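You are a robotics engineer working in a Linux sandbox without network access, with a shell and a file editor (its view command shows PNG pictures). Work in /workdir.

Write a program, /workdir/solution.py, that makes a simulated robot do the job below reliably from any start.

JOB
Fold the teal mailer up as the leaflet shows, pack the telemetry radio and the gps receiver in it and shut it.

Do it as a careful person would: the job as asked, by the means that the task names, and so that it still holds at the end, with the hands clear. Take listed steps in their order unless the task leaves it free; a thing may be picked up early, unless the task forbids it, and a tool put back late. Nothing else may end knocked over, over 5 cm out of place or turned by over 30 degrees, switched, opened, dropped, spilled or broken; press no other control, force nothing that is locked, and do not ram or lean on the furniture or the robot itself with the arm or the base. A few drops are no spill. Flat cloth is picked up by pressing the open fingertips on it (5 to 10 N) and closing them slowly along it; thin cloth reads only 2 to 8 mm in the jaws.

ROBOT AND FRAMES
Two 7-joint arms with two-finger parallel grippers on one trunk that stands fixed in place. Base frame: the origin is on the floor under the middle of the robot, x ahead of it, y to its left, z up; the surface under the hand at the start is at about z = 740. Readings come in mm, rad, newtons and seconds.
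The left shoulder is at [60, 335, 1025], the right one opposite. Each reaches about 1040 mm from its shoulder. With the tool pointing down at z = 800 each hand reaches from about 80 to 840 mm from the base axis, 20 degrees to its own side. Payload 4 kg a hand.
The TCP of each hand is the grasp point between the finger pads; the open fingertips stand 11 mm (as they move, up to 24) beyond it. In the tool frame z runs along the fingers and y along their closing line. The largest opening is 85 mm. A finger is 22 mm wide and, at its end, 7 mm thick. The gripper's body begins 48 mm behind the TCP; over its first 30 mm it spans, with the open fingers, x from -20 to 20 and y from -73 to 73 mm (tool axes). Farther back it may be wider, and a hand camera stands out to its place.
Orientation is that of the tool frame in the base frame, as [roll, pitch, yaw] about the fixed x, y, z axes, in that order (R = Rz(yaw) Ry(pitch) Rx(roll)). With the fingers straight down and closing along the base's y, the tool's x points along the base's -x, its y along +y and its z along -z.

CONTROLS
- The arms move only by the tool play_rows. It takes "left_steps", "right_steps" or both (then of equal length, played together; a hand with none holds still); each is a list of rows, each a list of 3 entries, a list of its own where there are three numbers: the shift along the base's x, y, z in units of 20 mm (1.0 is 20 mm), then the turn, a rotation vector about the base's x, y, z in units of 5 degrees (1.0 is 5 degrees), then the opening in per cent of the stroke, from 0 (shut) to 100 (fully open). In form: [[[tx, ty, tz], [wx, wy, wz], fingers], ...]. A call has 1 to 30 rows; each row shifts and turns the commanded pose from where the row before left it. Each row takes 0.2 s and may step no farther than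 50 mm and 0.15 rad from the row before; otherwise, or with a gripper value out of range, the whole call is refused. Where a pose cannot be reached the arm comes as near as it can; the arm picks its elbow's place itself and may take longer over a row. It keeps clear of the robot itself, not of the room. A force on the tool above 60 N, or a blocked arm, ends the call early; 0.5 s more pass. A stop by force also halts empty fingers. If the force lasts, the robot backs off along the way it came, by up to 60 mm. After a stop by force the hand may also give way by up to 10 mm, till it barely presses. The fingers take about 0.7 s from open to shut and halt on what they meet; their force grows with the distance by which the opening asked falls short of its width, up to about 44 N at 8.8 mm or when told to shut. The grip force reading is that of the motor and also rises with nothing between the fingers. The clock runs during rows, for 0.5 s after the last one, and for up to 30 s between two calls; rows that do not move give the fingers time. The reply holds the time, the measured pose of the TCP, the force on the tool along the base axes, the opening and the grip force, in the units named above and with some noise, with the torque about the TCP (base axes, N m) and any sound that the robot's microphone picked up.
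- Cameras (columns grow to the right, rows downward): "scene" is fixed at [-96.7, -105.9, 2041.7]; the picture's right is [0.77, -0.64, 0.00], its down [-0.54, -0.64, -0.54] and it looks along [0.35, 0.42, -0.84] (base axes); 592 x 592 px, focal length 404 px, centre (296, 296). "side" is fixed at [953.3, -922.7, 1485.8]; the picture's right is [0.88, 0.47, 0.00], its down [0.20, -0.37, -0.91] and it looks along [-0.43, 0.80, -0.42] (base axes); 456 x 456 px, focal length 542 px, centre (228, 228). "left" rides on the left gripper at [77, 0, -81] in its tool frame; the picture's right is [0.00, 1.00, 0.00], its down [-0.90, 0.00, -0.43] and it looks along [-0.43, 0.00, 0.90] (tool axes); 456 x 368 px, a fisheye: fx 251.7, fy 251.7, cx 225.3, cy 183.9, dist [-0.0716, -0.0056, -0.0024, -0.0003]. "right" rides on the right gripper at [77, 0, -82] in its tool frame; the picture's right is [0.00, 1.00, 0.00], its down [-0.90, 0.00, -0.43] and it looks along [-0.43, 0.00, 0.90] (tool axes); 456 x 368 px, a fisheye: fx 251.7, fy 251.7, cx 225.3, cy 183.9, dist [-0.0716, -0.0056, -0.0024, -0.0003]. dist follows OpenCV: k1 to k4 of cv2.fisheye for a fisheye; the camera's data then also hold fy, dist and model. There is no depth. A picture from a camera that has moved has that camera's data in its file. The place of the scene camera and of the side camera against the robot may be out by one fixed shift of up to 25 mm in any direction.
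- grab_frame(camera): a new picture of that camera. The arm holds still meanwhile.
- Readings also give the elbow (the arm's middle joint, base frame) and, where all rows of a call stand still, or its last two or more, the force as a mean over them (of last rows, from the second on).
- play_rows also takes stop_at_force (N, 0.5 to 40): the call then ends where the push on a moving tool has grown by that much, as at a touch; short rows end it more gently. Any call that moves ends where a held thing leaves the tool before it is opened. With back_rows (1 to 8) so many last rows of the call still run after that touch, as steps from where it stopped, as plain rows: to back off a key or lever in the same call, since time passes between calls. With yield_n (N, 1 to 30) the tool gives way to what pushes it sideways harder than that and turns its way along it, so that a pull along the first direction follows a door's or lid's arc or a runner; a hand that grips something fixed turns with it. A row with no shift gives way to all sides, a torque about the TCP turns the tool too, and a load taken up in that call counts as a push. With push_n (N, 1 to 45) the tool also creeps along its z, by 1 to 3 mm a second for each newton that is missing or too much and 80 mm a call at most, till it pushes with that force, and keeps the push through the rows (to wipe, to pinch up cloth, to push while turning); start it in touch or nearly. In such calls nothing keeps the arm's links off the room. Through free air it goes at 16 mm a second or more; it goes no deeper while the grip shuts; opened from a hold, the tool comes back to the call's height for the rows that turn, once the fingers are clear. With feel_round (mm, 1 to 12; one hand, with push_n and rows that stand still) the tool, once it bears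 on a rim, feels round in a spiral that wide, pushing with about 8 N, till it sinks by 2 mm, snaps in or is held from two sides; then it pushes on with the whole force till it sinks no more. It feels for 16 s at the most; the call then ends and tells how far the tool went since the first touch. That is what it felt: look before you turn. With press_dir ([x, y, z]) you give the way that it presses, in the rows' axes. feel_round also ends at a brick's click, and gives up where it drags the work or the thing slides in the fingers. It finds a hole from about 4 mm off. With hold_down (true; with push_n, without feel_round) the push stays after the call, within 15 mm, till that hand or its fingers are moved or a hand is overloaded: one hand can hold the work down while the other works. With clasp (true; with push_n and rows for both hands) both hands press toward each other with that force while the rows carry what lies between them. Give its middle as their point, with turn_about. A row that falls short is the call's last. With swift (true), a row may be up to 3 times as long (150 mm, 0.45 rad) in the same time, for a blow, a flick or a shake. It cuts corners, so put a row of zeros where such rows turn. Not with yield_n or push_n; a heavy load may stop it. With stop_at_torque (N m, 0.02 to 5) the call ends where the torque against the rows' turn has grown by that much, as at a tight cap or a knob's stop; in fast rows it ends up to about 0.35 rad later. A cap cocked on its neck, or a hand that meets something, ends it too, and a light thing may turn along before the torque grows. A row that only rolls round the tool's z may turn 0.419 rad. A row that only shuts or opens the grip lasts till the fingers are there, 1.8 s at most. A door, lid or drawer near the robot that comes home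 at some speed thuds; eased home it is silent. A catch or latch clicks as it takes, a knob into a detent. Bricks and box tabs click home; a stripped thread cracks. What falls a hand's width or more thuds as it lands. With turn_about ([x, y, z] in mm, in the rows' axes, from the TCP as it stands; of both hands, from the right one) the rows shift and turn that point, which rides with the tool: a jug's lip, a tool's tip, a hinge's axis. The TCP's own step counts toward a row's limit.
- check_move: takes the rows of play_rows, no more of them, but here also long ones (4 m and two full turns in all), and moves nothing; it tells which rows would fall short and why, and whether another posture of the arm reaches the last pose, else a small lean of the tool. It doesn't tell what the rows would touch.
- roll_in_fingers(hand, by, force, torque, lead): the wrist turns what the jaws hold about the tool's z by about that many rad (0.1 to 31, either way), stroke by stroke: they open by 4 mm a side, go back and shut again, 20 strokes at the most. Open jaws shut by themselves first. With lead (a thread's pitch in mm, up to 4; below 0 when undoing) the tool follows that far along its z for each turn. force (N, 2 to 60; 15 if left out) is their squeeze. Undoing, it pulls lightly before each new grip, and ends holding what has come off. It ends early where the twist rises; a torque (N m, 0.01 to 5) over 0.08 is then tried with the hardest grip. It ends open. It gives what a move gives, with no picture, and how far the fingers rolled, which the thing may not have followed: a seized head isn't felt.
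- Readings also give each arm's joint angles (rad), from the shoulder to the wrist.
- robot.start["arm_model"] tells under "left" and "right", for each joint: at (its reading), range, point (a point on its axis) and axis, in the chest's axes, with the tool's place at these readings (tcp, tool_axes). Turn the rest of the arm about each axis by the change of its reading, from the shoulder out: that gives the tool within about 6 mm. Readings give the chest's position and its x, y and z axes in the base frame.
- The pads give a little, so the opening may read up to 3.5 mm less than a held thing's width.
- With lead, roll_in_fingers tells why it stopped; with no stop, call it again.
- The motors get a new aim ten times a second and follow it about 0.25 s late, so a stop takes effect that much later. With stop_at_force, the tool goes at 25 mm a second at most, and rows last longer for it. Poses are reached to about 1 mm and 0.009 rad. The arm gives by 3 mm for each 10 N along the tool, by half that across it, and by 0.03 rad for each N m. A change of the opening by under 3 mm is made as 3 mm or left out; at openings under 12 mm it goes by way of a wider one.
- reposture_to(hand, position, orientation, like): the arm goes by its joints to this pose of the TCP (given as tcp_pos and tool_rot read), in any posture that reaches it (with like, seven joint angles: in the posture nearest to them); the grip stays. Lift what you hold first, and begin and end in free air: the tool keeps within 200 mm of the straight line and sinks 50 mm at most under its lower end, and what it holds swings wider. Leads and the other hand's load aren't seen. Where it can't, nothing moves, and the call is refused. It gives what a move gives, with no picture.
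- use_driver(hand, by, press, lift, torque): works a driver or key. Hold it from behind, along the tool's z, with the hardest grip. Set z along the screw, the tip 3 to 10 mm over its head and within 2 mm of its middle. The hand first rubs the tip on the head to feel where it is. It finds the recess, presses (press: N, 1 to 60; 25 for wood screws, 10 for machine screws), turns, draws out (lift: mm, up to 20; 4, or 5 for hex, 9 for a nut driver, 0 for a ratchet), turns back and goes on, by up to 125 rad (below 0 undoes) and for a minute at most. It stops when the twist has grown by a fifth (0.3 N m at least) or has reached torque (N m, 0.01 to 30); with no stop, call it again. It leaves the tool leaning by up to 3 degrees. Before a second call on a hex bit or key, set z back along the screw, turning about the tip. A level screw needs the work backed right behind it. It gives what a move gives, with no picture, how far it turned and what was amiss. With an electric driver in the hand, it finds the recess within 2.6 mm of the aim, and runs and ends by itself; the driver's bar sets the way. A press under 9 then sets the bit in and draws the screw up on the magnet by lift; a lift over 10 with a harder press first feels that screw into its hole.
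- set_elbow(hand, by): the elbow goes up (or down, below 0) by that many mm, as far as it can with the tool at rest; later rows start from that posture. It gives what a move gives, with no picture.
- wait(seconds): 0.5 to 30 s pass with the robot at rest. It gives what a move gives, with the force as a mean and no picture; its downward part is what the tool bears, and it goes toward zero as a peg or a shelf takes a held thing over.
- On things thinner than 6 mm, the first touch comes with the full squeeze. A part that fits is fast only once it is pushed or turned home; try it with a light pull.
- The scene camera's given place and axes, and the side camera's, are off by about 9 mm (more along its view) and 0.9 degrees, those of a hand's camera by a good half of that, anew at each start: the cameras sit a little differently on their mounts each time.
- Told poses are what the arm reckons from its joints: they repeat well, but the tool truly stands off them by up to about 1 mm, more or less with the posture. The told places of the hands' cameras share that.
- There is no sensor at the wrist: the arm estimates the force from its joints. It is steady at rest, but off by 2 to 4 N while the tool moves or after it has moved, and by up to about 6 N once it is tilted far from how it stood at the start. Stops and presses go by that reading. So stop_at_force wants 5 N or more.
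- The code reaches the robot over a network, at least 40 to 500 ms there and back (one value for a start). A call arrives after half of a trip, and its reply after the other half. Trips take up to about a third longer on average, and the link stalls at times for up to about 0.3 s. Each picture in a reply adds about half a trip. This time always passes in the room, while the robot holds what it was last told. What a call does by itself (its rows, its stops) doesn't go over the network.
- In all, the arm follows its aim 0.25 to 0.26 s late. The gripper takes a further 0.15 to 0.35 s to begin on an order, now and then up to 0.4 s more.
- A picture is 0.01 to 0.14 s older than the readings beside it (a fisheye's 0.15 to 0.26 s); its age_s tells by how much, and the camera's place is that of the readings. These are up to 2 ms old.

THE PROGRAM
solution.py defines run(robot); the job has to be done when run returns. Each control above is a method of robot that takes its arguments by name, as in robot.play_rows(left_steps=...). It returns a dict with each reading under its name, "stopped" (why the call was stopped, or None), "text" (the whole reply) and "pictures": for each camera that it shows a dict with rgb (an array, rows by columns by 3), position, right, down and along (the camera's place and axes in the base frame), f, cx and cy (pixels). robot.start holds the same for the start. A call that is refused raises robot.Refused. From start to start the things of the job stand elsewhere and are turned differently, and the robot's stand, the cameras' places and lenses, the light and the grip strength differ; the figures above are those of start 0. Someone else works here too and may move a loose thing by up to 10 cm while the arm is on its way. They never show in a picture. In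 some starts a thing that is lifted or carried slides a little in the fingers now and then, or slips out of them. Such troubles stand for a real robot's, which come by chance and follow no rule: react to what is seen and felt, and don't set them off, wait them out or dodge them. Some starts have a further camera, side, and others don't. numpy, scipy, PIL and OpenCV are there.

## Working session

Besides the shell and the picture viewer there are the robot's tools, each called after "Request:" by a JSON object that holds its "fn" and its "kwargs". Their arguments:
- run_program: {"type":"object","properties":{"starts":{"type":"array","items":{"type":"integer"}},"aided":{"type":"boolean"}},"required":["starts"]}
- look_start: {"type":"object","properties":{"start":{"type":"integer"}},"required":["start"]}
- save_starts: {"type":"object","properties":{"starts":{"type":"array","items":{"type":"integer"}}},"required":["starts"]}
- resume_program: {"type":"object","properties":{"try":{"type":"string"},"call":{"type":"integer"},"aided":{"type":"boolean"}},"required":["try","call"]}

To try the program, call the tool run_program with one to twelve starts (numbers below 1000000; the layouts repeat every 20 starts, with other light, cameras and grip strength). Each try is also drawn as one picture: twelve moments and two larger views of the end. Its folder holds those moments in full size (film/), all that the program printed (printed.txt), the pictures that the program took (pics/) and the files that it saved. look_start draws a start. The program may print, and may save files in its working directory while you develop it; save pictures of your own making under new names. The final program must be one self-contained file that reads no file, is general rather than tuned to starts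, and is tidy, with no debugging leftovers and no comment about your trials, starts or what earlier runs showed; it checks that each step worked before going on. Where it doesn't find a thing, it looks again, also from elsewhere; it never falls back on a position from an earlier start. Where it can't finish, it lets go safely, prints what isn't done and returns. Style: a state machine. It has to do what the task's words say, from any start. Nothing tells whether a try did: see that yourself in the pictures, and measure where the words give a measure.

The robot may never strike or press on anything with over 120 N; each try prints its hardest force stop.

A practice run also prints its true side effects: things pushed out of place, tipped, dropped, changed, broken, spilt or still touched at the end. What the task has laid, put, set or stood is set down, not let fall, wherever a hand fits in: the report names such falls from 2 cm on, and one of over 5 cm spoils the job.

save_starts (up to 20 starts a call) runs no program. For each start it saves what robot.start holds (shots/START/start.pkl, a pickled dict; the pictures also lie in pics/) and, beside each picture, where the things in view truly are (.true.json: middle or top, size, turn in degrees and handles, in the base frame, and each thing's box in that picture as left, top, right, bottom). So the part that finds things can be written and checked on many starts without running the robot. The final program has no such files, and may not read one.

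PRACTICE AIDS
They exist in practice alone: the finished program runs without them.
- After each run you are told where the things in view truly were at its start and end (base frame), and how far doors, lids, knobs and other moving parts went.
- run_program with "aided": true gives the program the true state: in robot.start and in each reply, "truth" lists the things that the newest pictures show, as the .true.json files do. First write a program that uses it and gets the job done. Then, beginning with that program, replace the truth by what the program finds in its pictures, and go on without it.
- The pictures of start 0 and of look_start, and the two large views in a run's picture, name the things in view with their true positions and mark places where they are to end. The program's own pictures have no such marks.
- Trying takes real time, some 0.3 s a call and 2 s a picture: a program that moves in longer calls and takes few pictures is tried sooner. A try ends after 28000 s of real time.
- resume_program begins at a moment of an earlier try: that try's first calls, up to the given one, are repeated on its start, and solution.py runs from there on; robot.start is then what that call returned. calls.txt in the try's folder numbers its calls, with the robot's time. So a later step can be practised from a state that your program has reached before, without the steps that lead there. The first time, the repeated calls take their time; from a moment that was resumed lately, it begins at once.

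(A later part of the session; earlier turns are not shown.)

Request:
{"fn": "run_program", "kwargs": {"starts": [230,231,232,233,234,235,236,237,238,239]}}

```text
start 230: the program ran to its end; ended at 829 s after 398 calls; force stops 0; side effects: none; picture: runs/069_start230/film.png
truly, at the start (base frame, mm): teal mailer middle [403.0, 94.0, 741.0], turned 147.0 degrees; telemetry radio middle [481.0, 309.0, 748.0], turned -92.0 degrees; teal mailer inside top [401.0, 91.0, 743.0], turned 147.0 degrees; gps receiver middle [413.0, -278.0, 748.0], turned -87.0 degrees; teal mailer left lid wing middle [397.0, -99.0, 741.0], turned to 0.0 degrees (shut 90.0, open 0.0); teal mailer left back ear middle [451.0, -33.0, 741.0], turned to 0.0 degrees (shut 90.0, open 0.0); teal mailer right front ear middle [356.0, 222.0, 741.0], turned to -0.0 degrees (shut 90.0, open 0.0); teal mailer front wall middle [448.0, 164.0, 741.0], turned to 0.0 degrees (shut 90.0, open 0.0); teal mailer left wall top middle [531.0, 13.0, 741.0], turned to 0.0 degrees (shut 90.0, open 0.0); teal mailer left outer wall middle [503.0, 31.0, 741.0], turned to -0.0 degrees (shut 90.0, open 0.0); teal mailer left inner wall middle [558.0, -4.0, 741.0], turned to 0.0 degrees (shut 90.0, open 0.0); teal mailer lid middle [314.0, -45.0, 741.0], turned to -0.0 degrees (shut 90.0, open 0.0); teal mailer back wall middle [358.0, 24.0, 741.0], turned to -0.0 degrees (shut 90.0, open 0.0); teal mailer tuck flap middle [272.0, -111.0, 741.0], turned to -0.0 degrees (shut 90.0, open 0.0); teal mailer right outer wall middle [304.0, 158.0, 741.0], turned to -0.0 degrees (shut 90.0, open 0.0); teal mailer left front ear middle [539.0, 105.0, 741.0], turned to -0.0 degrees (shut 90.0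, open 0.0)
truly, at the end (base frame, mm): teal mailer middle [513.0, 6.0, 741.0], turned -94.0 degrees; telemetry radio middle [507.0, 25.0, 751.0], turned -150.0 degrees; teal mailer inside top [517.0, 6.0, 743.0], turned -94.0 degrees; gps receiver middle [523.0, -21.0, 751.0], turned -100.0 degrees; teal mailer left wall top middle [519.0, 91.0, 801.0], turned to 88.2 degrees (shut 90.0, open 0.0); teal mailer right wall top middle [507.0, -79.0, 800.0], turned to 92.0 degrees (shut 90.0, open 0.0); teal mailer left outer wall middle [519.0, 95.0, 771.0], turned to 89.5 degrees (shut 90.0, open 0.0); teal mailer right outer wall middle [506.0, -82.0, 771.0], turned to 89.5 degrees (shut 90.0, open 0.0); teal mailer left back ear middle [548.0, 89.0, 769.0], turned to 89.5 degrees (shut 90.0, open 0.0); teal mailer left lid wing middle [519.0, 79.0, 777.0], turned to 100.4 degrees (shut 90.0, open 0.0); teal mailer left inner wall middle [519.0, 87.0, 772.0], turned to 91.1 degrees (shut 90.0, open 0.0); teal mailer right back ear middle [536.0, -81.0, 769.0], turned to 89.5 degrees (shut 90.0, open 0.0); teal mailer right lid wing middle [508.0, -66.0, 777.0], turned to 103.3 degrees (shut 90.0, open 0.0); teal mailer right inner wall middle [507.0, -75.0, 771.0], turned to 87.3 degrees (shut 90.0, open 0.0); teal mailer left front ear middle [488.0, 93.0, 770.0], turned to 89.5 degrees (shut 90.0, open 0.0); teal mailer right front ear middle [476.0, -76.0, 770.0], turned to 89.5 degrees (shut 90.0, open 0.0)
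truly, parts that move: teal mailer left lid wing turns from 90 (shut) to 0 (open) degrees: 0 at the start, 0 to 172 on the way, 100.4 at the end; teal mailer left back ear turns from 90 (shut) to 0 (open) degrees: 0 at the start, -17.7 to 161.8 on the way, 89.5 at the end; teal mailer right front ear turns from 90 (shut) to 0 (open) degrees: -0 at the start, -16.3 to 169.5 on the way, 89.5 at the end; teal mailer front wall turns from 90 (shut) to 0 (open) degrees: 0 at the start, 0 to 142.2 on the way, 89.4 at the end; teal mailer left wall top turns from 90 (shut) to 0 (open) degrees: 0 at the start, 0 to 92.6 on the way, 88.2 at the end; teal mailer left outer wall turns from 90 (shut) to 0 (open) degrees: -0 at the start, -0.1 to 91.1 on the way, 89.5 at the end; teal mailer left inner wall turns from 90 (shut) to 0 (open) degrees: 0 at the start, 0 to 131.9 on the way, 91.1 at the end; teal mailer lid turns from 90 (shut) to 0 (open) degrees: -0 at the start, -1.5 to 91.5 on the way, 91.5 at the end
survey
park gps receiver
slide
slide
slide
slide
slide
bend tuck
raise lid
slide
bend front
raise front
bend inner right
bend inner left
fold ears left
right walls left
roll wall left
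fold ears right
roll wall right
pack telemetry radio
pack gps receiver
fold first wing
fold wing and tuck
shut lid
press lid
The mailer is folded, packed and shut.

start 231: the program ran to its end; ended at 885 s after 375 calls; force stops 0; side effects: none; picture: runs/069_start231/film.png
truly, at the start (base frame, mm): teal mailer middle [532.0, -214.0, 741.0], turned -34.0 degrees; telemetry radio middle [455.0, 176.0, 748.0], turned 117.0 degrees; teal mailer inside top [534.0, -211.0, 743.0], turned -34.0 degrees; gps receiver middle [597.0, -456.0, 748.0], turned -39.0 degrees; teal mailer right front ear middle [576.0, -343.0, 741.0], turned to -0.0 degrees (shut 90.0, open 0.0); teal mailer front wall middle [485.0, -283.0, 741.0], turned to 0.0 degrees (shut 90.0, open 0.0); teal mailer left lid wing middle [542.0, -22.0, 741.0], turned to 0.0 degrees (shut 90.0, open 0.0); teal mailer left back ear middle [487.0, -86.0, 741.0], turned to 0.0 degrees (shut 90.0, open 0.0); teal mailer left front ear middle [396.0, -222.0, 741.0], turned to -0.0 degrees (shut 90.0, open 0.0); teal mailer left inner wall middle [380.0, -112.0, 741.0], turned to 0.0 degrees (shut 90.0, open 0.0); teal mailer right outer wall middle [630.0, -280.0, 741.0], turned to -0.0 degrees (shut 90.0, open 0.0); teal mailer left wall top middle [406.0, -130.0, 741.0], turned to 0.0 degrees (shut 90.0, open 0.0); teal mailer right wall top middle [657.0, -298.0, 741.0], turned to 0.0 degrees (shut 90.0, open 0.0); teal mailer left outer wall middle [434.0, -149.0, 741.0], turned to -0.0 degrees (shut 90.0, open 0.0); teal mailer lid middle [624.0, -77.0, 741.0], turned to -0.0 degrees (shut 90.0, open 0.0); teal mailer tuck flap middle [667.0, -12.0, 741.0], turned to -0.0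 degrees (shut 90.0, open 0.0)
truly, at the end (base frame, mm): teal mailer middle [515.0, 8.0, 741.0], turned -94.0 degrees; telemetry radio middle [522.0, 36.0, 751.0], turned 30.0 degrees; teal mailer inside top [519.0, 7.0, 743.0], turned -94.0 degrees; gps receiver middle [528.0, -20.0, 751.0], turned -18.0 degrees; teal mailer left wall top middle [521.0, 93.0, 801.0], turned to 88.5 degrees (shut 90.0, open 0.0); teal mailer right wall top middle [510.0, -77.0, 800.0], turned to 91.2 degrees (shut 90.0, open 0.0); teal mailer left outer wall middle [521.0, 96.0, 771.0], turned to 89.5 degrees (shut 90.0, open 0.0); teal mailer right outer wall middle [510.0, -81.0, 771.0], turned to 89.5 degrees (shut 90.0, open 0.0); teal mailer left back ear middle [551.0, 91.0, 769.0], turned to 89.5 degrees (shut 90.0, open 0.0); teal mailer right back ear middle [539.0, -79.0, 769.0], turned to 89.5 degrees (shut 90.0, open 0.0); teal mailer left lid wing middle [521.0, 80.0, 777.0], turned to 100.8 degrees (shut 90.0, open 0.0); teal mailer left inner wall middle [521.0, 89.0, 772.0], turned to 90.8 degrees (shut 90.0, open 0.0); teal mailer right lid wing middle [512.0, -64.0, 777.0], turned to 103.3 degrees (shut 90.0, open 0.0); teal mailer right inner wall middle [510.0, -74.0, 771.0], turned to 88.1 degrees (shut 90.0, open 0.0); teal mailer left front ear middle [491.0, 95.0, 770.0], turned to 89.5 degrees (shut 90.0, open 0.0); teal mailer right front ear middle [479.0, -75.0, 770.0], turned to 89.5 degrees (shut 90.0, open 0.0)
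truly, parts that move: teal mailer right front ear turns from 90 (shut) to 0 (open) degrees: -0 at the start, -19.5 to 163.1 on the way, 89.5 at the end; teal mailer front wall turns from 90 (shut) to 0 (open) degrees: 0 at the start, 0 to 143.4 on the way, 89.4 at the end; teal mailer left lid wing turns from 90 (shut) to 0 (open) degrees: 0 at the start, 0 to 172 on the way, 100.8 at the end; teal mailer left back ear turns from 90 (shut) to 0 (open) degrees: 0 at the start, -18.1 to 163.1 on the way, 89.5 at the end; teal mailer left front ear turns from 90 (shut) to 0 (open) degrees: -0 at the start, -19.5 to 160.9 on the way, 89.5 at the end; teal mailer left inner wall turns from 90 (shut) to 0 (open) degrees: 0 at the start, 0 to 133.2 on the way, 90.8 at the end; teal mailer right outer wall turns from 90 (shut) to 0 (open) degrees: -0 at the start, -0 to 90.5 on the way, 89.5 at the end; teal mailer left wall top turns from 90 (shut) to 0 (open) degrees: 0 at the start, 0 to 92.8 on the way, 88.5 at the end
survey
park telemetry radio
slide
slide
bend tuck
raise lid
slide
bend front
raise front
bend inner right
bend inner left
fold ears left
right walls left
roll wall left
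fold ears right
roll wall right
pack telemetry radio
pack gps receiver
fold first wing
fold wing and tuck
shut lid
press lid
The mailer is folded, packed and shut.

start 232: the program ran to its end; ended at 858 s after 368 calls; force stops 0; side effects: none; picture: runs/069_start232/film.png
truly, at the start (base frame, mm): teal mailer middle [429.0, 70.0, 741.0], turned -72.0 degrees; telemetry radio middle [549.0, 310.0, 748.0], turned 161.0 degrees; teal mailer inside top [433.0, 71.0, 743.0], turned -72.0 degrees; gps receiver middle [694.0, -42.0, 748.0], turned -33.0 degrees; teal mailer right inner wall middle [485.0, -104.0, 741.0], turned to 0.0 degrees (shut 90.0, open 0.0); teal mailer right wall top middle [475.0, -74.0, 741.0], turned to 0.0 degrees (shut 90.0, open 0.0); teal mailer right outer wall middle [465.0, -42.0, 741.0], turned to -0.0 degrees (shut 90.0, open 0.0); teal mailer right back ear middle [541.0, -9.0, 741.0], turned to 0.0 degrees (shut 90.0, open 0.0); teal mailer left back ear middle [475.0, 199.0, 741.0], turned to 0.0 degrees (shut 90.0, open 0.0); teal mailer right front ear middle [384.0, -58.0, 741.0], turned to -0.0 degrees (shut 90.0, open 0.0); teal mailer left inner wall middle [374.0, 245.0, 741.0], turned to 0.0 degrees (shut 90.0, open 0.0); teal mailer right lid wing middle [617.0, 27.0, 741.0], turned to 0.0 degrees (shut 90.0, open 0.0); teal mailer left wall top middle [383.0, 214.0, 741.0], turned to 0.0 degrees (shut 90.0, open 0.0); teal mailer left lid wing middle [557.0, 214.0, 741.0], turned to 0.0 degrees (shut 90.0, open 0.0); teal mailer left outer wall middle [393.0, 182.0, 741.0], turned to -0.0 degrees (shut 90.0, open 0.0); teal mailer back wall middle [509.0, 95.0, 741.0], turned to -0.0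 degrees (shut 90.0, open 0.0)
truly, at the end (base frame, mm): teal mailer middle [511.0, 7.0, 741.0], turned -93.0 degrees; telemetry radio middle [517.0, 37.0, 751.0], turned 31.0 degrees; teal mailer inside top [515.0, 7.0, 743.0], turned -93.0 degrees; gps receiver middle [526.0, -20.0, 751.0], turned -35.0 degrees; teal mailer right wall top middle [506.0, -78.0, 800.0], turned to 91.5 degrees (shut 90.0, open 0.0); teal mailer left wall top middle [515.0, 92.0, 801.0], turned to 88.0 degrees (shut 90.0, open 0.0); teal mailer right outer wall middle [506.0, -81.0, 771.0], turned to 89.5 degrees (shut 90.0, open 0.0); teal mailer left outer wall middle [516.0, 96.0, 771.0], turned to 89.5 degrees (shut 90.0, open 0.0); teal mailer right back ear middle [535.0, -79.0, 769.0], turned to 89.5 degrees (shut 90.0, open 0.0); teal mailer right lid wing middle [507.0, -65.0, 777.0], turned to 103.3 degrees (shut 90.0, open 0.0); teal mailer right inner wall middle [506.0, -74.0, 771.0], turned to 87.8 degrees (shut 90.0, open 0.0); teal mailer left back ear middle [545.0, 91.0, 769.0], turned to 89.5 degrees (shut 90.0, open 0.0); teal mailer left lid wing middle [516.0, 80.0, 777.0], turned to 100.7 degrees (shut 90.0, open 0.0); teal mailer left inner wall middle [515.0, 89.0, 772.0], turned to 91.3 degrees (shut 90.0, open 0.0); teal mailer right front ear middle [475.0, -76.0, 770.0], turned to 89.5 degrees (shut 90.0, open 0.0); teal mailer left front ear middle [485.0, 94.0, 770.0], turned to 89.5 degrees (shut 90.0, open 0.0)
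truly, parts that move: teal mailer right inner wall turns from 90 (shut) to 0 (open) degrees: 0 at the start, 0 to 133.9 on the way, 87.8 at the end; teal mailer right wall top turns from 90 (shut) to 0 (open) degrees: 0 at the start, 0 to 92.8 on the way, 91.5 at the end; teal mailer right outer wall turns from 90 (shut) to 0 (open) degrees: -0 at the start, -0 to 90.6 on the way, 89.5 at the end; teal mailer right back ear turns from 90 (shut) to 0 (open) degrees: 0 at the start, -14.8 to 164.6 on the way, 89.5 at the end; teal mailer left back ear turns from 90 (shut) to 0 (open) degrees: 0 at the start, -14.8 to 162.6 on the way, 89.5 at the end; teal mailer right front ear turns from 90 (shut) to 0 (open) degrees: -0 at the start, -18.5 to 166.6 on the way, 89.5 at the end; teal mailer left inner wall turns from 90 (shut) to 0 (open) degrees: 0 at the start, 0 to 128.8 on the way, 91.3 at the end; teal mailer right lid wing turns from 90 (shut) to 0 (open) degrees: 0 at the start, -19.2 to 172 on the way, 103.3 at the end
survey
park gps receiver
slide
bend tuck
raise lid
slide
bend front
raise front
bend inner right
bend inner left
fold ears left
right walls left
roll wall left
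fold ears right
roll wall right
pack telemetry radio
pack gps receiver
fold first wing
fold wing and tuck
shut lid
press lid
The mailer is folded, packed and shut.

start 233: the program ran to its end; ended at 901 s after 385 calls; force stops 0; side effects: none; picture: runs/069_start233/film.png
truly, at the start (base frame, mm): teal mailer middle [537.0, -40.0, 741.0], turned -115.0 degrees; telemetry radio middle [473.0, 220.0, 748.0], turned 11.0 degrees; teal mailer inside top [541.0, -41.0, 743.0], turned -115.0 degrees; gps receiver middle [551.0, -268.0, 748.0], turned -102.0 degrees; teal mailer right wall top middle [474.0, -176.0, 741.0], turned to 0.0 degrees (shut 90.0, open 0.0); teal mailer right inner wall middle [460.0, -206.0, 741.0], turned to 0.0 degrees (shut 90.0, open 0.0); teal mailer right outer wall middle [488.0, -147.0, 741.0], turned to -0.0 degrees (shut 90.0, open 0.0); teal mailer right back ear middle [566.0, -173.0, 741.0], turned to 0.0 degrees (shut 90.0, open 0.0); teal mailer right front ear middle [417.0, -103.0, 741.0], turned to -0.0 degrees (shut 90.0, open 0.0); teal mailer right lid wing middle [646.0, -199.0, 741.0], turned to 0.0 degrees (shut 90.0, open 0.0); teal mailer back wall middle [613.0, -75.0, 741.0], turned to -0.0 degrees (shut 90.0, open 0.0); teal mailer front wall middle [462.0, -5.0, 741.0], turned to 0.0 degrees (shut 90.0, open 0.0); teal mailer lid middle [687.0, -110.0, 741.0], turned to -0.0 degrees (shut 90.0, open 0.0); teal mailer left front ear middle [509.0, 93.0, 741.0], turned to -0.0 degrees (shut 90.0, open 0.0); teal mailer tuck flap middle [758.0, -143.0, 741.0], turned to -0.0 degrees (shut 90.0, open 0.0); teal mailer left back ear middle [658.0, 24.0, 741.0], turned to 0.0 degrees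 (shut 90.0, open 0.0)
truly, at the end (base frame, mm): teal mailer middle [521.0, 8.0, 741.0], turned -93.0 degrees; telemetry radio middle [526.0, 37.0, 751.0], turned 31.0 degrees; teal mailer inside top [525.0, 7.0, 743.0], turned -93.0 degrees; gps receiver middle [534.0, -21.0, 751.0], turned -87.0 degrees; teal mailer right wall top middle [516.0, -78.0, 800.0], turned to 91.0 degrees (shut 90.0, open 0.0); teal mailer left wall top middle [526.0, 93.0, 801.0], turned to 87.7 degrees (shut 90.0, open 0.0); teal mailer right outer wall middle [516.0, -81.0, 771.0], turned to 89.5 degrees (shut 90.0, open 0.0); teal mailer left outer wall middle [526.0, 96.0, 771.0], turned to 89.5 degrees (shut 90.0, open 0.0); teal mailer right back ear middle [546.0, -79.0, 769.0], turned to 89.5 degrees (shut 90.0, open 0.0); teal mailer left back ear middle [556.0, 91.0, 769.0], turned to 89.5 degrees (shut 90.0, open 0.0); teal mailer left lid wing middle [526.0, 80.0, 777.0], turned to 101.0 degrees (shut 90.0, open 0.0); teal mailer right lid wing middle [518.0, -64.0, 777.0], turned to 103.3 degrees (shut 90.0, open 0.0); teal mailer left inner wall middle [526.0, 89.0, 772.0], turned to 91.6 degrees (shut 90.0, open 0.0); teal mailer right inner wall middle [516.0, -74.0, 771.0], turned to 88.3 degrees (shut 90.0, open 0.0); teal mailer right front ear middle [485.0, -76.0, 770.0], turned to 89.5 degrees (shut 90.0, open 0.0); teal mailer left front ear middle [495.0, 94.0, 770.0], turned to 89.5 degrees (shut 90.0, open 0.0)
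truly, parts that move: teal mailer right wall top turns from 90 (shut) to 0 (open) degrees: 0 at the start, 0 to 92.4 on the way, 91 at the end; teal mailer right inner wall turns from 90 (shut) to 0 (open) degrees: 0 at the start, 0 to 134.4 on the way, 88.3 at the end; teal mailer right outer wall turns from 90 (shut) to 0 (open) degrees: -0 at the start, -0 to 90.6 on the way, 89.5 at the end; teal mailer right back ear turns from 90 (shut) to 0 (open) degrees: 0 at the start, -16.3 to 164.4 on the way, 89.5 at the end; teal mailer right front ear turns from 90 (shut) to 0 (open) degrees: -0 at the start, -18.8 to 166.3 on the way, 89.5 at the end; teal mailer right lid wing turns from 90 (shut) to 0 (open) degrees: 0 at the start, -21.2 to 172 on the way, 103.3 at the end; teal mailer back wall turns from 90 (shut) to 0 (open) degrees: -0 at the start, -0 to 143.7 on the way, 91 at the end; teal mailer front wall turns from 90 (shut) to 0 (open) degrees: 0 at the start, 0 to 143.1 on the way, 89.3 at the end
survey
park gps receiver
park telemetry radio
slide
slide
bend tuck
raise lid
slide
bend front
raise front
bend inner right
bend inner left
fold ears left
right walls left
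roll wall left
fold ears right
roll wall right
pack telemetry radio
pack gps receiver
fold first wing
fold wing and tuck
shut lid
press lid
The mailer is folded, packed and shut.

start 234: the program ran to its end; ended at 899 s after 376 calls; force stops 0; side effects: none; picture: runs/069_start234/film.png
truly, at the start (base frame, mm): teal mailer middle [570.0, -25.0, 741.0], turned -132.0 degrees; telemetry radio middle [525.0, 203.0, 748.0], turned -58.0 degrees; teal mailer inside top [573.0, -28.0, 743.0], turned -132.0 degrees; gps receiver middle [625.0, -354.0, 748.0], turned 137.0 degrees; teal mailer left front ear middle [581.0, 111.0, 741.0], turned to -0.0 degrees (shut 90.0, open 0.0); teal mailer front wall middle [508.0, 30.0, 741.0], turned to 0.0 degrees (shut 90.0, open 0.0); teal mailer left outer wall middle [649.0, 63.0, 741.0], turned to -0.0 degrees (shut 90.0, open 0.0); teal mailer left wall top middle [671.0, 88.0, 741.0], turned to 0.0 degrees (shut 90.0, open 0.0); teal mailer left inner wall middle [692.0, 112.0, 741.0], turned to 0.0 degrees (shut 90.0, open 0.0); teal mailer right inner wall middle [448.0, -162.0, 741.0], turned to 0.0 degrees (shut 90.0, open 0.0); teal mailer right wall top middle [470.0, -138.0, 741.0], turned to 0.0 degrees (shut 90.0, open 0.0); teal mailer right back ear middle [559.0, -161.0, 741.0], turned to 0.0 degrees (shut 90.0, open 0.0); teal mailer right outer wall middle [492.0, -113.0, 741.0], turned to -0.0 degrees (shut 90.0, open 0.0); teal mailer right front ear middle [437.0, -51.0, 741.0], turned to -0.0 degrees (shut 90.0, open 0.0); teal mailer right lid wing middle [628.0, -209.0, 741.0], turned to 0.0 degrees (shut 90.0, open 0.0); teal mailer left back ear middle [704.0, 1.0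, 741.0], turned to 0.0 degrees (shut 90.0, open 0.0)
truly, at the end (base frame, mm): teal mailer middle [525.0, 9.0, 741.0], turned -94.0 degrees; telemetry radio middle [523.0, 30.0, 751.0], turned -149.0 degrees; teal mailer inside top [529.0, 9.0, 743.0], turned -94.0 degrees; gps receiver middle [538.0, -18.0, 751.0], turned 143.0 degrees; teal mailer left wall top middle [531.0, 94.0, 801.0], turned to 88.8 degrees (shut 90.0, open 0.0); teal mailer right wall top middle [519.0, -76.0, 800.0], turned to 91.8 degrees (shut 90.0, open 0.0); teal mailer left outer wall middle [531.0, 98.0, 771.0], turned to 89.5 degrees (shut 90.0, open 0.0); teal mailer right outer wall middle [519.0, -79.0, 771.0], turned to 89.5 degrees (shut 90.0, open 0.0); teal mailer left back ear middle [560.0, 92.0, 769.0], turned to 89.5 degrees (shut 90.0, open 0.0); teal mailer right back ear middle [549.0, -78.0, 769.0], turned to 89.5 degrees (shut 90.0, open 0.0); teal mailer left lid wing middle [531.0, 82.0, 777.0], turned to 101.1 degrees (shut 90.0, open 0.0); teal mailer left inner wall middle [531.0, 90.0, 772.0], turned to 90.5 degrees (shut 90.0, open 0.0); teal mailer right lid wing middle [521.0, -63.0, 777.0], turned to 103.3 degrees (shut 90.0, open 0.0); teal mailer right inner wall middle [519.0, -72.0, 771.0], turned to 87.5 degrees (shut 90.0, open 0.0); teal mailer left front ear middle [500.0, 96.0, 770.0], turned to 89.5 degrees (shut 90.0, open 0.0); teal mailer right front ear middle [489.0, -74.0, 770.0], turned to 89.5 degrees (shut 90.0, open 0.0)
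truly, parts that move: teal mailer left front ear turns from 90 (shut) to 0 (open) degrees: -0 at the start, -18.4 to 160.6 on the way, 89.5 at the end; teal mailer front wall turns from 90 (shut) to 0 (open) degrees: 0 at the start, -0.1 to 143 on the way, 89.4 at the end; teal mailer left outer wall turns from 90 (shut) to 0 (open) degrees: -0 at the start, -0 to 90.8 on the way, 89.5 at the end; teal mailer left wall top turns from 90 (shut) to 0 (open) degrees: 0 at the start, 0 to 92.9 on the way, 88.8 at the end; teal mailer left inner wall turns from 90 (shut) to 0 (open) degrees: 0 at the start, 0 to 130.3 on the way, 90.5 at the end; teal mailer right inner wall turns from 90 (shut) to 0 (open) degrees: 0 at the start, 0 to 132.9 on the way, 87.5 at the end; teal mailer right wall top turns from 90 (shut) to 0 (open) degrees: 0 at the start, 0 to 93 on the way, 91.8 at the end; teal mailer right back ear turns from 90 (shut) to 0 (open) degrees: 0 at the start, -21.2 to 163.5 on the way, 89.5 at the end
survey
park telemetry radio
slide
slide
bend tuck
raise lid
slide
bend front
raise front
bend inner right
bend inner left
fold ears left
right walls left
roll wall left
fold ears right
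roll wall right
pack telemetry radio
pack gps receiver
fold first wing
fold wing and tuck
shut lid
press lid
The mailer is folded, packed and shut.

start 235: the program ran to its end; ended at 930 s after 401 calls; force stops 0; side effects: none; picture: runs/069_start235/film.png
truly, at the start (base frame, mm): teal mailer middle [502.0, -68.0, 741.0], turned -69.0 degrees; telemetry radio middle [581.0, 179.0, 748.0], turned -18.0 degrees; teal mailer inside top [506.0, -67.0, 743.0], turned -69.0 degrees; gps receiver middle [528.0, -351.0, 748.0], turned 69.0 degrees; teal mailer left back ear middle [539.0, 63.0, 741.0], turned to 0.0 degrees (shut 90.0, open 0.0); teal mailer left lid wing middle [621.0, 83.0, 741.0], turned to 0.0 degrees (shut 90.0, open 0.0); teal mailer left wall top middle [448.0, 72.0, 741.0], turned to 0.0 degrees (shut 90.0, open 0.0); teal mailer left outer wall middle [459.0, 42.0, 741.0], turned to -0.0 degrees (shut 90.0, open 0.0); teal mailer left inner wall middle [436.0, 103.0, 741.0], turned to 0.0 degrees (shut 90.0, open 0.0); teal mailer back wall middle [580.0, -38.0, 741.0], turned to -0.0 degrees (shut 90.0, open 0.0); teal mailer lid middle [656.0, -9.0, 741.0], turned to -0.0 degrees (shut 90.0, open 0.0); teal mailer right front ear middle [464.0, -199.0, 741.0], turned to -0.0 degrees (shut 90.0, open 0.0); teal mailer right wall top middle [556.0, -209.0, 741.0], turned to 0.0 degrees (shut 90.0, open 0.0); teal mailer left front ear middle [386.0, 4.0, 741.0], turned to -0.0 degrees (shut 90.0, open 0.0); teal mailer right inner wall middle [568.0, -239.0, 741.0], turned to 0.0 degrees (shut 90.0, open 0.0); teal mailer right outer wall middle [544.0, -178.0, 741.0], turned to -0.0 degrees (shut 90.0, open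 0.0)
truly, at the end (base frame, mm): teal mailer middle [512.0, 6.0, 741.0], turned -93.0 degrees; telemetry radio middle [508.0, 27.0, 751.0], turned -149.0 degrees; teal mailer inside top [516.0, 6.0, 743.0], turned -93.0 degrees; gps receiver middle [525.0, -22.0, 751.0], turned 70.0 degrees; teal mailer left wall top middle [517.0, 91.0, 801.0], turned to 88.0 degrees (shut 90.0, open 0.0); teal mailer right wall top middle [507.0, -79.0, 800.0], turned to 92.0 degrees (shut 90.0, open 0.0); teal mailer left outer wall middle [517.0, 95.0, 771.0], turned to 89.5 degrees (shut 90.0, open 0.0); teal mailer right outer wall middle [507.0, -82.0, 771.0], turned to 89.5 degrees (shut 90.0, open 0.0); teal mailer left lid wing middle [517.0, 79.0, 777.0], turned to 101.0 degrees (shut 90.0, open 0.0); teal mailer left inner wall middle [517.0, 87.0, 772.0], turned to 91.3 degrees (shut 90.0, open 0.0); teal mailer right lid wing middle [509.0, -66.0, 777.0], turned to 103.3 degrees (shut 90.0, open 0.0); teal mailer right inner wall middle [507.0, -75.0, 771.0], turned to 87.3 degrees (shut 90.0, open 0.0); teal mailer lid middle [513.0, 6.0, 798.0], turned to 91.5 degrees (shut 90.0, open 0.0); teal mailer back wall middle [565.0, 3.0, 771.0], turned to 91.0 degrees (shut 90.0, open 0.0); teal mailer tuck flap middle [461.0, 9.0, 770.0], turned to 88.1 degrees (shut 90.0, open 0.0); teal mailer front wall middle [458.0, 9.0, 771.0], turned to 89.3 degrees (shut 90.0, open 0.0)
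truly, parts that move: teal mailer left back ear turns from 90 (shut) to 0 (open) degrees: 0 at the start, -17.1 to 163.8 on the way, 89.5 at the end; teal mailer left lid wing turns from 90 (shut) to 0 (open) degrees: 0 at the start, 0 to 172 on the way, 101 at the end; teal mailer left wall top turns from 90 (shut) to 0 (open) degrees: 0 at the start, 0 to 92.3 on the way, 88 at the end; teal mailer left outer wall turns from 90 (shut) to 0 (open) degrees: -0 at the start, -0.1 to 91 on the way, 89.5 at the end; teal mailer left inner wall turns from 90 (shut) to 0 (open) degrees: 0 at the start, 0 to 131.8 on the way, 91.3 at the end; teal mailer back wall turns from 90 (shut) to 0 (open) degrees: -0 at the start, -0 to 144 on the way, 91 at the end; teal mailer lid turns from 90 (shut) to 0 (open) degrees: -0 at the start, -1.3 to 91.5 on the way, 91.5 at the end; teal mailer right front ear turns from 90 (shut) to 0 (open) degrees: -0 at the start, -19.5 to 165.8 on the way, 89.7 at the end
survey
park telemetry radio
slide
slide
bend tuck
raise lid
slide
bend front
raise front
bend inner right
bend inner left
fold ears left
right walls left
roll wall left
fold ears right
roll wall right
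pack telemetry radio
pack gps receiver
  the gps receiver has slipped out of the fingers
check
survey
pack gps receiver
fold first wing
fold wing and tuck
shut lid
press lid
The mailer is folded, packed and shut.

start 236: the program ran to its end; ended at 830 s after 395 calls; force stops 0; side effects: none; picture: runs/069_start236/film.png
truly, at the start (base frame, mm): teal mailer middle [566.0, -51.0, 741.0], turned -152.0 degrees; telemetry radio middle [714.0, 232.0, 748.0], turned 149.0 degrees; teal mailer inside top [568.0, -55.0, 743.0], turned -152.0 degrees; gps receiver middle [458.0, -308.0, 748.0], turned -27.0 degrees; teal mailer right lid wing middle [558.0, -244.0, 741.0], turned to 0.0 degrees (shut 90.0, open 0.0); teal mailer right back ear middle [510.0, -175.0, 741.0], turned to 0.0 degrees (shut 90.0, open 0.0); teal mailer right wall top middle [434.0, -123.0, 741.0], turned to 0.0 degrees (shut 90.0, open 0.0); teal mailer right inner wall middle [405.0, -138.0, 741.0], turned to 0.0 degrees (shut 90.0, open 0.0); teal mailer right outer wall middle [462.0, -107.0, 741.0], turned to -0.0 degrees (shut 90.0, open 0.0); teal mailer lid middle [645.0, -197.0, 741.0], turned to -0.0 degrees (shut 90.0, open 0.0); teal mailer back wall middle [606.0, -125.0, 741.0], turned to -0.0 degrees (shut 90.0, open 0.0); teal mailer front wall middle [527.0, 22.0, 741.0], turned to 0.0 degrees (shut 90.0, open 0.0); teal mailer tuck flap middle [682.0, -265.0, 741.0], turned to -0.0 degrees (shut 90.0, open 0.0); teal mailer right front ear middle [432.0, -31.0, 741.0], turned to -0.0 degrees (shut 90.0, open 0.0); teal mailer left front ear middle [623.0, 73.0, 741.0], turned to -0.0 degrees (shut 90.0, open 0.0); teal mailer left lid wing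 middle [732.0, -150.0, 741.0], turned to 0.0 degrees (shut 90.0, open 0.0)
truly, at the end (base frame, mm): teal mailer middle [521.0, 7.0, 741.0], turned -93.0 degrees; telemetry radio middle [527.0, 35.0, 751.0], turned 32.0 degrees; teal mailer inside top [525.0, 7.0, 743.0], turned -93.0 degrees; gps receiver middle [532.0, -20.0, 751.0], turned -18.0 degrees; teal mailer left wall top middle [525.0, 93.0, 801.0], turned to 87.5 degrees (shut 90.0, open 0.0); teal mailer right wall top middle [517.0, -78.0, 800.0], turned to 91.8 degrees (shut 90.0, open 0.0); teal mailer left outer wall middle [525.0, 96.0, 771.0], turned to 89.5 degrees (shut 90.0, open 0.0); teal mailer right outer wall middle [517.0, -81.0, 771.0], turned to 89.5 degrees (shut 90.0, open 0.0); teal mailer left back ear middle [555.0, 91.0, 769.0], turned to 89.5 degrees (shut 90.0, open 0.0); teal mailer left lid wing middle [525.0, 80.0, 777.0], turned to 100.6 degrees (shut 90.0, open 0.0); teal mailer left inner wall middle [525.0, 89.0, 772.0], turned to 91.8 degrees (shut 90.0, open 0.0); teal mailer right back ear middle [547.0, -79.0, 769.0], turned to 89.5 degrees (shut 90.0, open 0.0); teal mailer right lid wing middle [519.0, -65.0, 777.0], turned to 103.3 degrees (shut 90.0, open 0.0); teal mailer right inner wall middle [517.0, -74.0, 771.0], turned to 87.5 degrees (shut 90.0, open 0.0); teal mailer left front ear middle [495.0, 94.0, 770.0], turned to 89.5 degrees (shut 90.0, open 0.0); teal mailer right front ear middle [486.0, -76.0, 770.0], turned to 89.5 degrees (shut 90.0, open 0.0)
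truly, parts that move: teal mailer right lid wing turns from 90 (shut) to 0 (open) degrees: 0 at the start, -18.9 to 172 on the way, 103.3 at the end; teal mailer right back ear turns from 90 (shut) to 0 (open) degrees: 0 at the start, -18.7 to 165.4 on the way, 89.5 at the end; teal mailer right wall top turns from 90 (shut) to 0 (open) degrees: 0 at the start, 0 to 93 on the way, 91.8 at the end; teal mailer right inner wall turns from 90 (shut) to 0 (open) degrees: 0 at the start, 0 to 134.4 on the way, 87.5 at the end; teal mailer right outer wall turns from 90 (shut) to 0 (open) degrees: -0 at the start, -0 to 90.6 on the way, 89.5 at the end; teal mailer lid turns from 90 (shut) to 0 (open) degrees: -0 at the start, -0.5 to 91.5 on the way, 91.5 at the end; teal mailer back wall turns from 90 (shut) to 0 (open) degrees: -0 at the start, -0 to 144.6 on the way, 91 at the end; teal mailer front wall turns from 90 (shut) to 0 (open) degrees: 0 at the start, 0 to 142.5 on the way, 89.4 at the end
survey
park gps receiver
slide
slide
slide
bend tuck
raise lid
slide
bend front
raise front
bend inner right
bend inner left
fold ears left
right walls left
roll wall left
fold ears right
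roll wall right
park telemetry radio
pack telemetry radio
pack gps receiver
fold first wing
fold wing and tuck
shut lid
press lid
The mailer is folded, packed and shut.

start 237: the program ran to its end; ended at 1021 s after 420 calls; force stops 0; side effects: none; picture: runs/069_start237/film.png
truly, at the start (base frame, mm): teal mailer middle [579.0, 80.0, 741.0], turned 160.0 degrees; telemetry radio middle [491.0, 300.0, 748.0], turned -59.0 degrees; teal mailer inside top [578.0, 77.0, 743.0], turned 160.0 degrees; gps receiver middle [608.0, -241.0, 748.0], turned -126.0 degrees; teal mailer tuck flap middle [494.0, -148.0, 741.0], turned to -0.0 degrees (shut 90.0, open 0.0); teal mailer lid middle [521.0, -75.0, 741.0], turned to -0.0 degrees (shut 90.0, open 0.0); teal mailer left lid wing middle [614.0, -110.0, 741.0], turned to 0.0 degrees (shut 90.0, open 0.0); teal mailer right lid wing middle [429.0, -41.0, 741.0], turned to 0.0 degrees (shut 90.0, open 0.0); teal mailer right front ear middle [506.0, 195.0, 741.0], turned to -0.0 degrees (shut 90.0, open 0.0); teal mailer back wall middle [550.0, 2.0, 741.0], turned to -0.0 degrees (shut 90.0, open 0.0); teal mailer left back ear middle [652.0, -35.0, 741.0], turned to 0.0 degrees (shut 90.0, open 0.0); teal mailer right inner wall middle [408.0, 145.0, 741.0], turned to 0.0 degrees (shut 90.0, open 0.0); teal mailer right wall top middle [438.0, 133.0, 741.0], turned to 0.0 degrees (shut 90.0, open 0.0); teal mailer right outer wall middle [469.0, 122.0, 741.0], turned to -0.0 degrees (shut 90.0, open 0.0); teal mailer right back ear middle [449.0, 42.0, 741.0], turned to 0.0 degrees (shut 90.0, open 0.0); teal mailer front wall middle [608.0, 158.0, 741.0], turned to 0.0 degrees (shut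 90.0, open 0.0)
truly, at the end (base frame, mm): teal mailer middle [506.0, 8.0, 741.0], turned -93.0 degrees; telemetry radio middle [502.0, 28.0, 751.0], turned -149.0 degrees; teal mailer inside top [510.0, 8.0, 743.0], turned -93.0 degrees; gps receiver middle [520.0, -20.0, 751.0], turned -146.0 degrees; teal mailer right wall top middle [501.0, -77.0, 800.0], turned to 91.3 degrees (shut 90.0, open 0.0); teal mailer left wall top middle [511.0, 93.0, 801.0], turned to 87.8 degrees (shut 90.0, open 0.0); teal mailer right outer wall middle [501.0, -80.0, 771.0], turned to 89.5 degrees (shut 90.0, open 0.0); teal mailer left outer wall middle [511.0, 96.0, 771.0], turned to 89.5 degrees (shut 90.0, open 0.0); teal mailer right back ear middle [531.0, -79.0, 769.0], turned to 89.5 degrees (shut 90.0, open 0.0); teal mailer right lid wing middle [503.0, -64.0, 777.0], turned to 103.3 degrees (shut 90.0, open 0.0); teal mailer right inner wall middle [501.0, -73.0, 771.0], turned to 88.0 degrees (shut 90.0, open 0.0); teal mailer left back ear middle [540.0, 91.0, 769.0], turned to 89.5 degrees (shut 90.0, open 0.0); teal mailer left lid wing middle [511.0, 81.0, 777.0], turned to 101.0 degrees (shut 90.0, open 0.0); teal mailer left inner wall middle [510.0, 89.0, 772.0], turned to 91.5 degrees (shut 90.0, open 0.0); teal mailer right front ear middle [471.0, -75.0, 770.0], turned to 89.5 degrees (shut 90.0, open 0.0); teal mailer left front ear middle [480.0, 95.0, 770.0], turned to 89.5 degrees (shut 90.0, open 0.0)
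truly, parts that move: teal mailer tuck flap turns from 90 (shut) to 0 (open) degrees: -0 at the start, -0 to 108 on the way, 88.1 at the end; teal mailer lid turns from 90 (shut) to 0 (open) degrees: -0 at the start, -1.3 to 91.5 on the way, 91.5 at the end; teal mailer left lid wing turns from 90 (shut) to 0 (open) degrees: 0 at the start, 0 to 172 on the way, 101 at the end; teal mailer right lid wing turns from 90 (shut) to 0 (open) degrees: 0 at the start, -17.6 to 172 on the way, 103.3 at the end; teal mailer right front ear turns from 90 (shut) to 0 (open) degrees: -0 at the start, -20.9 to 166.7 on the way, 89.5 at the end; teal mailer back wall turns from 90 (shut) to 0 (open) degrees: -0 at the start, -0 to 144.8 on the way, 91 at the end; teal mailer left back ear turns from 90 (shut) to 0 (open) degrees: 0 at the start, -19.1 to 162.2 on the way, 89.5 at the end; teal mailer right inner wall turns from 90 (shut) to 0 (open) degrees: 0 at the start, 0 to 136.2 on the way, 88 at the end
survey
park gps receiver
slide
slide
park telemetry radio
slide
slide
slide
slide
bend tuck
raise lid
slide
bend front
raise front
bend inner right
bend inner left
fold ears left
right walls left
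roll wall left
fold ears right
roll wall right
pack telemetry radio
pack gps receiver
fold first wing
fold wing and tuck
shut lid
press lid
The mailer is folded, packed and shut.

start 238: the program ran to its end; ended at 930 s after 388 calls; force stops 0; side effects: none; picture: runs/069_start238/film.png
truly, at the start (base frame, mm): teal mailer middle [336.0, 109.0, 741.0], turned -67.0 degrees; telemetry radio middle [403.0, 397.0, 748.0], turned 40.0 degrees; teal mailer inside top [339.0, 111.0, 743.0], turned -67.0 degrees; gps receiver middle [549.0, -101.0, 748.0], turned 52.0 degrees; teal mailer right outer wall middle [382.0, 0.0, 741.0], turned to -0.0 degrees (shut 90.0, open 0.0); teal mailer right wall top middle [395.0, -30.0, 741.0], turned to 0.0 degrees (shut 90.0, open 0.0); teal mailer right inner wall middle [407.0, -59.0, 741.0], turned to 0.0 degrees (shut 90.0, open 0.0); teal mailer right front ear middle [303.0, -23.0, 741.0], turned to -0.0 degrees (shut 90.0, open 0.0); teal mailer left lid wing middle [450.0, 265.0, 741.0], turned to 0.0 degrees (shut 90.0, open 0.0); teal mailer right back ear middle [454.0, 41.0, 741.0], turned to 0.0 degrees (shut 90.0, open 0.0); teal mailer front wall middle [259.0, 76.0, 741.0], turned to 0.0 degrees (shut 90.0, open 0.0); teal mailer back wall middle [413.0, 142.0, 741.0], turned to -0.0 degrees (shut 90.0, open 0.0); teal mailer right lid wing middle [527.0, 83.0, 741.0], turned to 0.0 degrees (shut 90.0, open 0.0); teal mailer left back ear middle [368.0, 241.0, 741.0], turned to 0.0 degrees (shut 90.0, open 0.0); teal mailer tuck flap middle [560.0, 205.0, 741.0], turned to -0.0 degrees (shut 90.0, open 0.0); teal mailer lid middle [488.0, 174.0, 741.0], turned to -0.0 degrees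 (shut 90.0, open 0.0)
truly, at the end (base frame, mm): teal mailer middle [503.0, 8.0, 741.0], turned -94.0 degrees; telemetry radio middle [507.0, 37.0, 751.0], turned 31.0 degrees; teal mailer inside top [507.0, 8.0, 743.0], turned -94.0 degrees; gps receiver middle [514.0, -19.0, 751.0], turned 47.0 degrees; teal mailer left wall top middle [509.0, 93.0, 801.0], turned to 88.9 degrees (shut 90.0, open 0.0); teal mailer right wall top middle [497.0, -77.0, 800.0], turned to 91.6 degrees (shut 90.0, open 0.0); teal mailer left outer wall middle [509.0, 97.0, 771.0], turned to 89.5 degrees (shut 90.0, open 0.0); teal mailer right outer wall middle [497.0, -80.0, 771.0], turned to 89.5 degrees (shut 90.0, open 0.0); teal mailer left back ear middle [538.0, 91.0, 769.0], turned to 89.5 degrees (shut 90.0, open 0.0); teal mailer left lid wing middle [509.0, 81.0, 777.0], turned to 100.9 degrees (shut 90.0, open 0.0); teal mailer left inner wall middle [508.0, 90.0, 772.0], turned to 90.4 degrees (shut 90.0, open 0.0); teal mailer right back ear middle [526.0, -79.0, 769.0], turned to 89.5 degrees (shut 90.0, open 0.0); teal mailer right lid wing middle [498.0, -64.0, 777.0], turned to 103.3 degrees (shut 90.0, open 0.0); teal mailer right inner wall middle [497.0, -73.0, 771.0], turned to 87.7 degrees (shut 90.0, open 0.0); teal mailer left front ear middle [478.0, 95.0, 770.0], turned to 89.5 degrees (shut 90.0, open 0.0); teal mailer right front ear middle [466.0, -74.0, 770.0], turned to 89.5 degrees (shut 90.0, open 0.0)
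truly, parts that move: teal mailer right outer wall turns from 90 (shut) to 0 (open) degrees: -0 at the start, -0 to 90.5 on the way, 89.5 at the end; teal mailer right wall top turns from 90 (shut) to 0 (open) degrees: 0 at the start, 0 to 92.9 on the way, 91.6 at the end; teal mailer right inner wall turns from 90 (shut) to 0 (open) degrees: 0 at the start, 0 to 135.3 on the way, 87.7 at the end; teal mailer right front ear turns from 90 (shut) to 0 (open) degrees: -0 at the start, -17.9 to 168.5 on the way, 89.5 at the end; teal mailer left lid wing turns from 90 (shut) to 0 (open) degrees: 0 at the start, 0 to 172 on the way, 100.9 at the end; teal mailer right back ear turns from 90 (shut) to 0 (open) degrees: 0 at the start, -19.3 to 162 on the way, 89.5 at the end; teal mailer front wall turns from 90 (shut) to 0 (open) degrees: 0 at the start, 0 to 142.8 on the way, 89.2 at the end; teal mailer back wall turns from 90 (shut) to 0 (open) degrees: -0 at the start, -0 to 144.8 on the way, 91.2 at the end
survey
park gps receiver
slide
slide
bend tuck
raise lid
slide
bend front
raise front
bend inner right
bend inner left
fold ears left
right walls left
roll wall left
fold ears right
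roll wall right
park telemetry radio
pack telemetry radio
pack gps receiver
fold first wing
fold wing and tuck
shut lid
press lid
The mailer is folded, packed and shut.

start 239: the program ran to its end; ended at 820 s after 361 calls; force stops 0; side effects: none; picture: runs/069_start239/film.png
truly, at the start (base frame, mm): teal mailer middle [379.0, 11.0, 741.0], turned -97.0 degrees; telemetry radio middle [421.0, 246.0, 748.0], turned -126.0 degrees; teal mailer inside top [383.0, 10.0, 743.0], turned -97.0 degrees; gps receiver middle [548.0, -337.0, 748.0], turned -169.0 degrees; teal mailer left inner wall middle [402.0, 192.0, 741.0], turned to 0.0 degrees (shut 90.0, open 0.0); teal mailer left wall top middle [398.0, 160.0, 741.0], turned to 0.0 degrees (shut 90.0, open 0.0); teal mailer left back ear middle [474.0, 108.0, 741.0], turned to 0.0 degrees (shut 90.0, open 0.0); teal mailer left outer wall middle [394.0, 128.0, 741.0], turned to -0.0 degrees (shut 90.0, open 0.0); teal mailer left lid wing middle [556.0, 87.0, 741.0], turned to 0.0 degrees (shut 90.0, open 0.0); teal mailer right lid wing middle [531.0, -108.0, 741.0], turned to 0.0 degrees (shut 90.0, open 0.0); teal mailer right back ear middle [447.0, -108.0, 741.0], turned to 0.0 degrees (shut 90.0, open 0.0); teal mailer left front ear middle [311.0, 129.0, 741.0], turned to -0.0 degrees (shut 90.0, open 0.0); teal mailer right inner wall middle [356.0, -171.0, 741.0], turned to 0.0 degrees (shut 90.0, open 0.0); teal mailer right wall top middle [360.0, -139.0, 741.0], turned to 0.0 degrees (shut 90.0, open 0.0); teal mailer back wall middle [462.0, 0.0, 741.0], turned to -0.0 degrees (shut 90.0, open 0.0); teal mailer right outer wall middle [364.0, -107.0, 741.0], turned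 to -0.0 degrees (shut 90.0, open 0.0)
truly, at the end (base frame, mm): teal mailer middle [511.0, 6.0, 741.0], turned -95.0 degrees; telemetry radio middle [509.0, 25.0, 751.0], turned -151.0 degrees; teal mailer inside top [515.0, 6.0, 743.0], turned -95.0 degrees; gps receiver middle [524.0, -23.0, 751.0], turned -165.0 degrees; teal mailer left wall top middle [518.0, 91.0, 801.0], turned to 88.5 degrees (shut 90.0, open 0.0); teal mailer right wall top middle [503.0, -79.0, 800.0], turned to 90.9 degrees (shut 90.0, open 0.0); teal mailer left outer wall middle [518.0, 94.0, 771.0], turned to 89.5 degrees (shut 90.0, open 0.0); teal mailer right outer wall middle [503.0, -82.0, 771.0], turned to 89.5 degrees (shut 90.0, open 0.0); teal mailer left back ear middle [548.0, 88.0, 769.0], turned to 89.5 degrees (shut 90.0, open 0.0); teal mailer left lid wing middle [518.0, 79.0, 777.0], turned to 100.8 degrees (shut 90.0, open 0.0); teal mailer right back ear middle [533.0, -81.0, 769.0], turned to 89.5 degrees (shut 90.0, open 0.0); teal mailer left inner wall middle [518.0, 87.0, 772.0], turned to 90.8 degrees (shut 90.0, open 0.0); teal mailer right lid wing middle [505.0, -66.0, 777.0], turned to 103.3 degrees (shut 90.0, open 0.0); teal mailer right inner wall middle [503.0, -75.0, 771.0], turned to 88.4 degrees (shut 90.0, open 0.0); teal mailer left front ear middle [488.0, 94.0, 770.0], turned to 89.5 degrees (shut 90.0, open 0.0); teal mailer right front ear middle [473.0, -76.0, 770.0], turned to 89.5 degrees (shut 90.0, open 0.0)
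truly, parts that move: teal mailer left inner wall turns from 90 (shut) to 0 (open) degrees: 0 at the start, 0 to 132.5 on the way, 90.8 at the end; teal mailer left wall top turns from 90 (shut) to 0 (open) degrees: 0 at the start, 0 to 92.6 on the way, 88.5 at the end; teal mailer left back ear turns from 90 (shut) to 0 (open) degrees: 0 at the start, -19.4 to 161.6 on the way, 89.5 at the end; teal mailer left outer wall turns from 90 (shut) to 0 (open) degrees: -0 at the start, -0.1 to 90.8 on the way, 89.5 at the end; teal mailer left lid wing turns from 90 (shut) to 0 (open) degrees: 0 at the start, 0 to 172 on the way, 100.8 at the end; teal mailer right lid wing turns from 90 (shut) to 0 (open) degrees: 0 at the start, -19.5 to 172 on the way, 103.3 at the end; teal mailer right back ear turns from 90 (shut) to 0 (open) degrees: 0 at the start, -19.4 to 168.8 on the way, 89.5 at the end; teal mailer left front ear turns from 90 (shut) to 0 (open) degrees: -0 at the start, -17.1 to 161.8 on the way, 89.5 at the end
survey
park telemetry radio
slide
bend tuck
raise lid
slide
bend front
raise front
bend inner right
bend inner left
fold ears left
right walls left
roll wall left
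fold ears right
roll wall right
pack telemetry radio
pack gps receiver
fold first wing
fold wing and tuck
shut lid
press lid
The mailer is folded, packed and shut.
```

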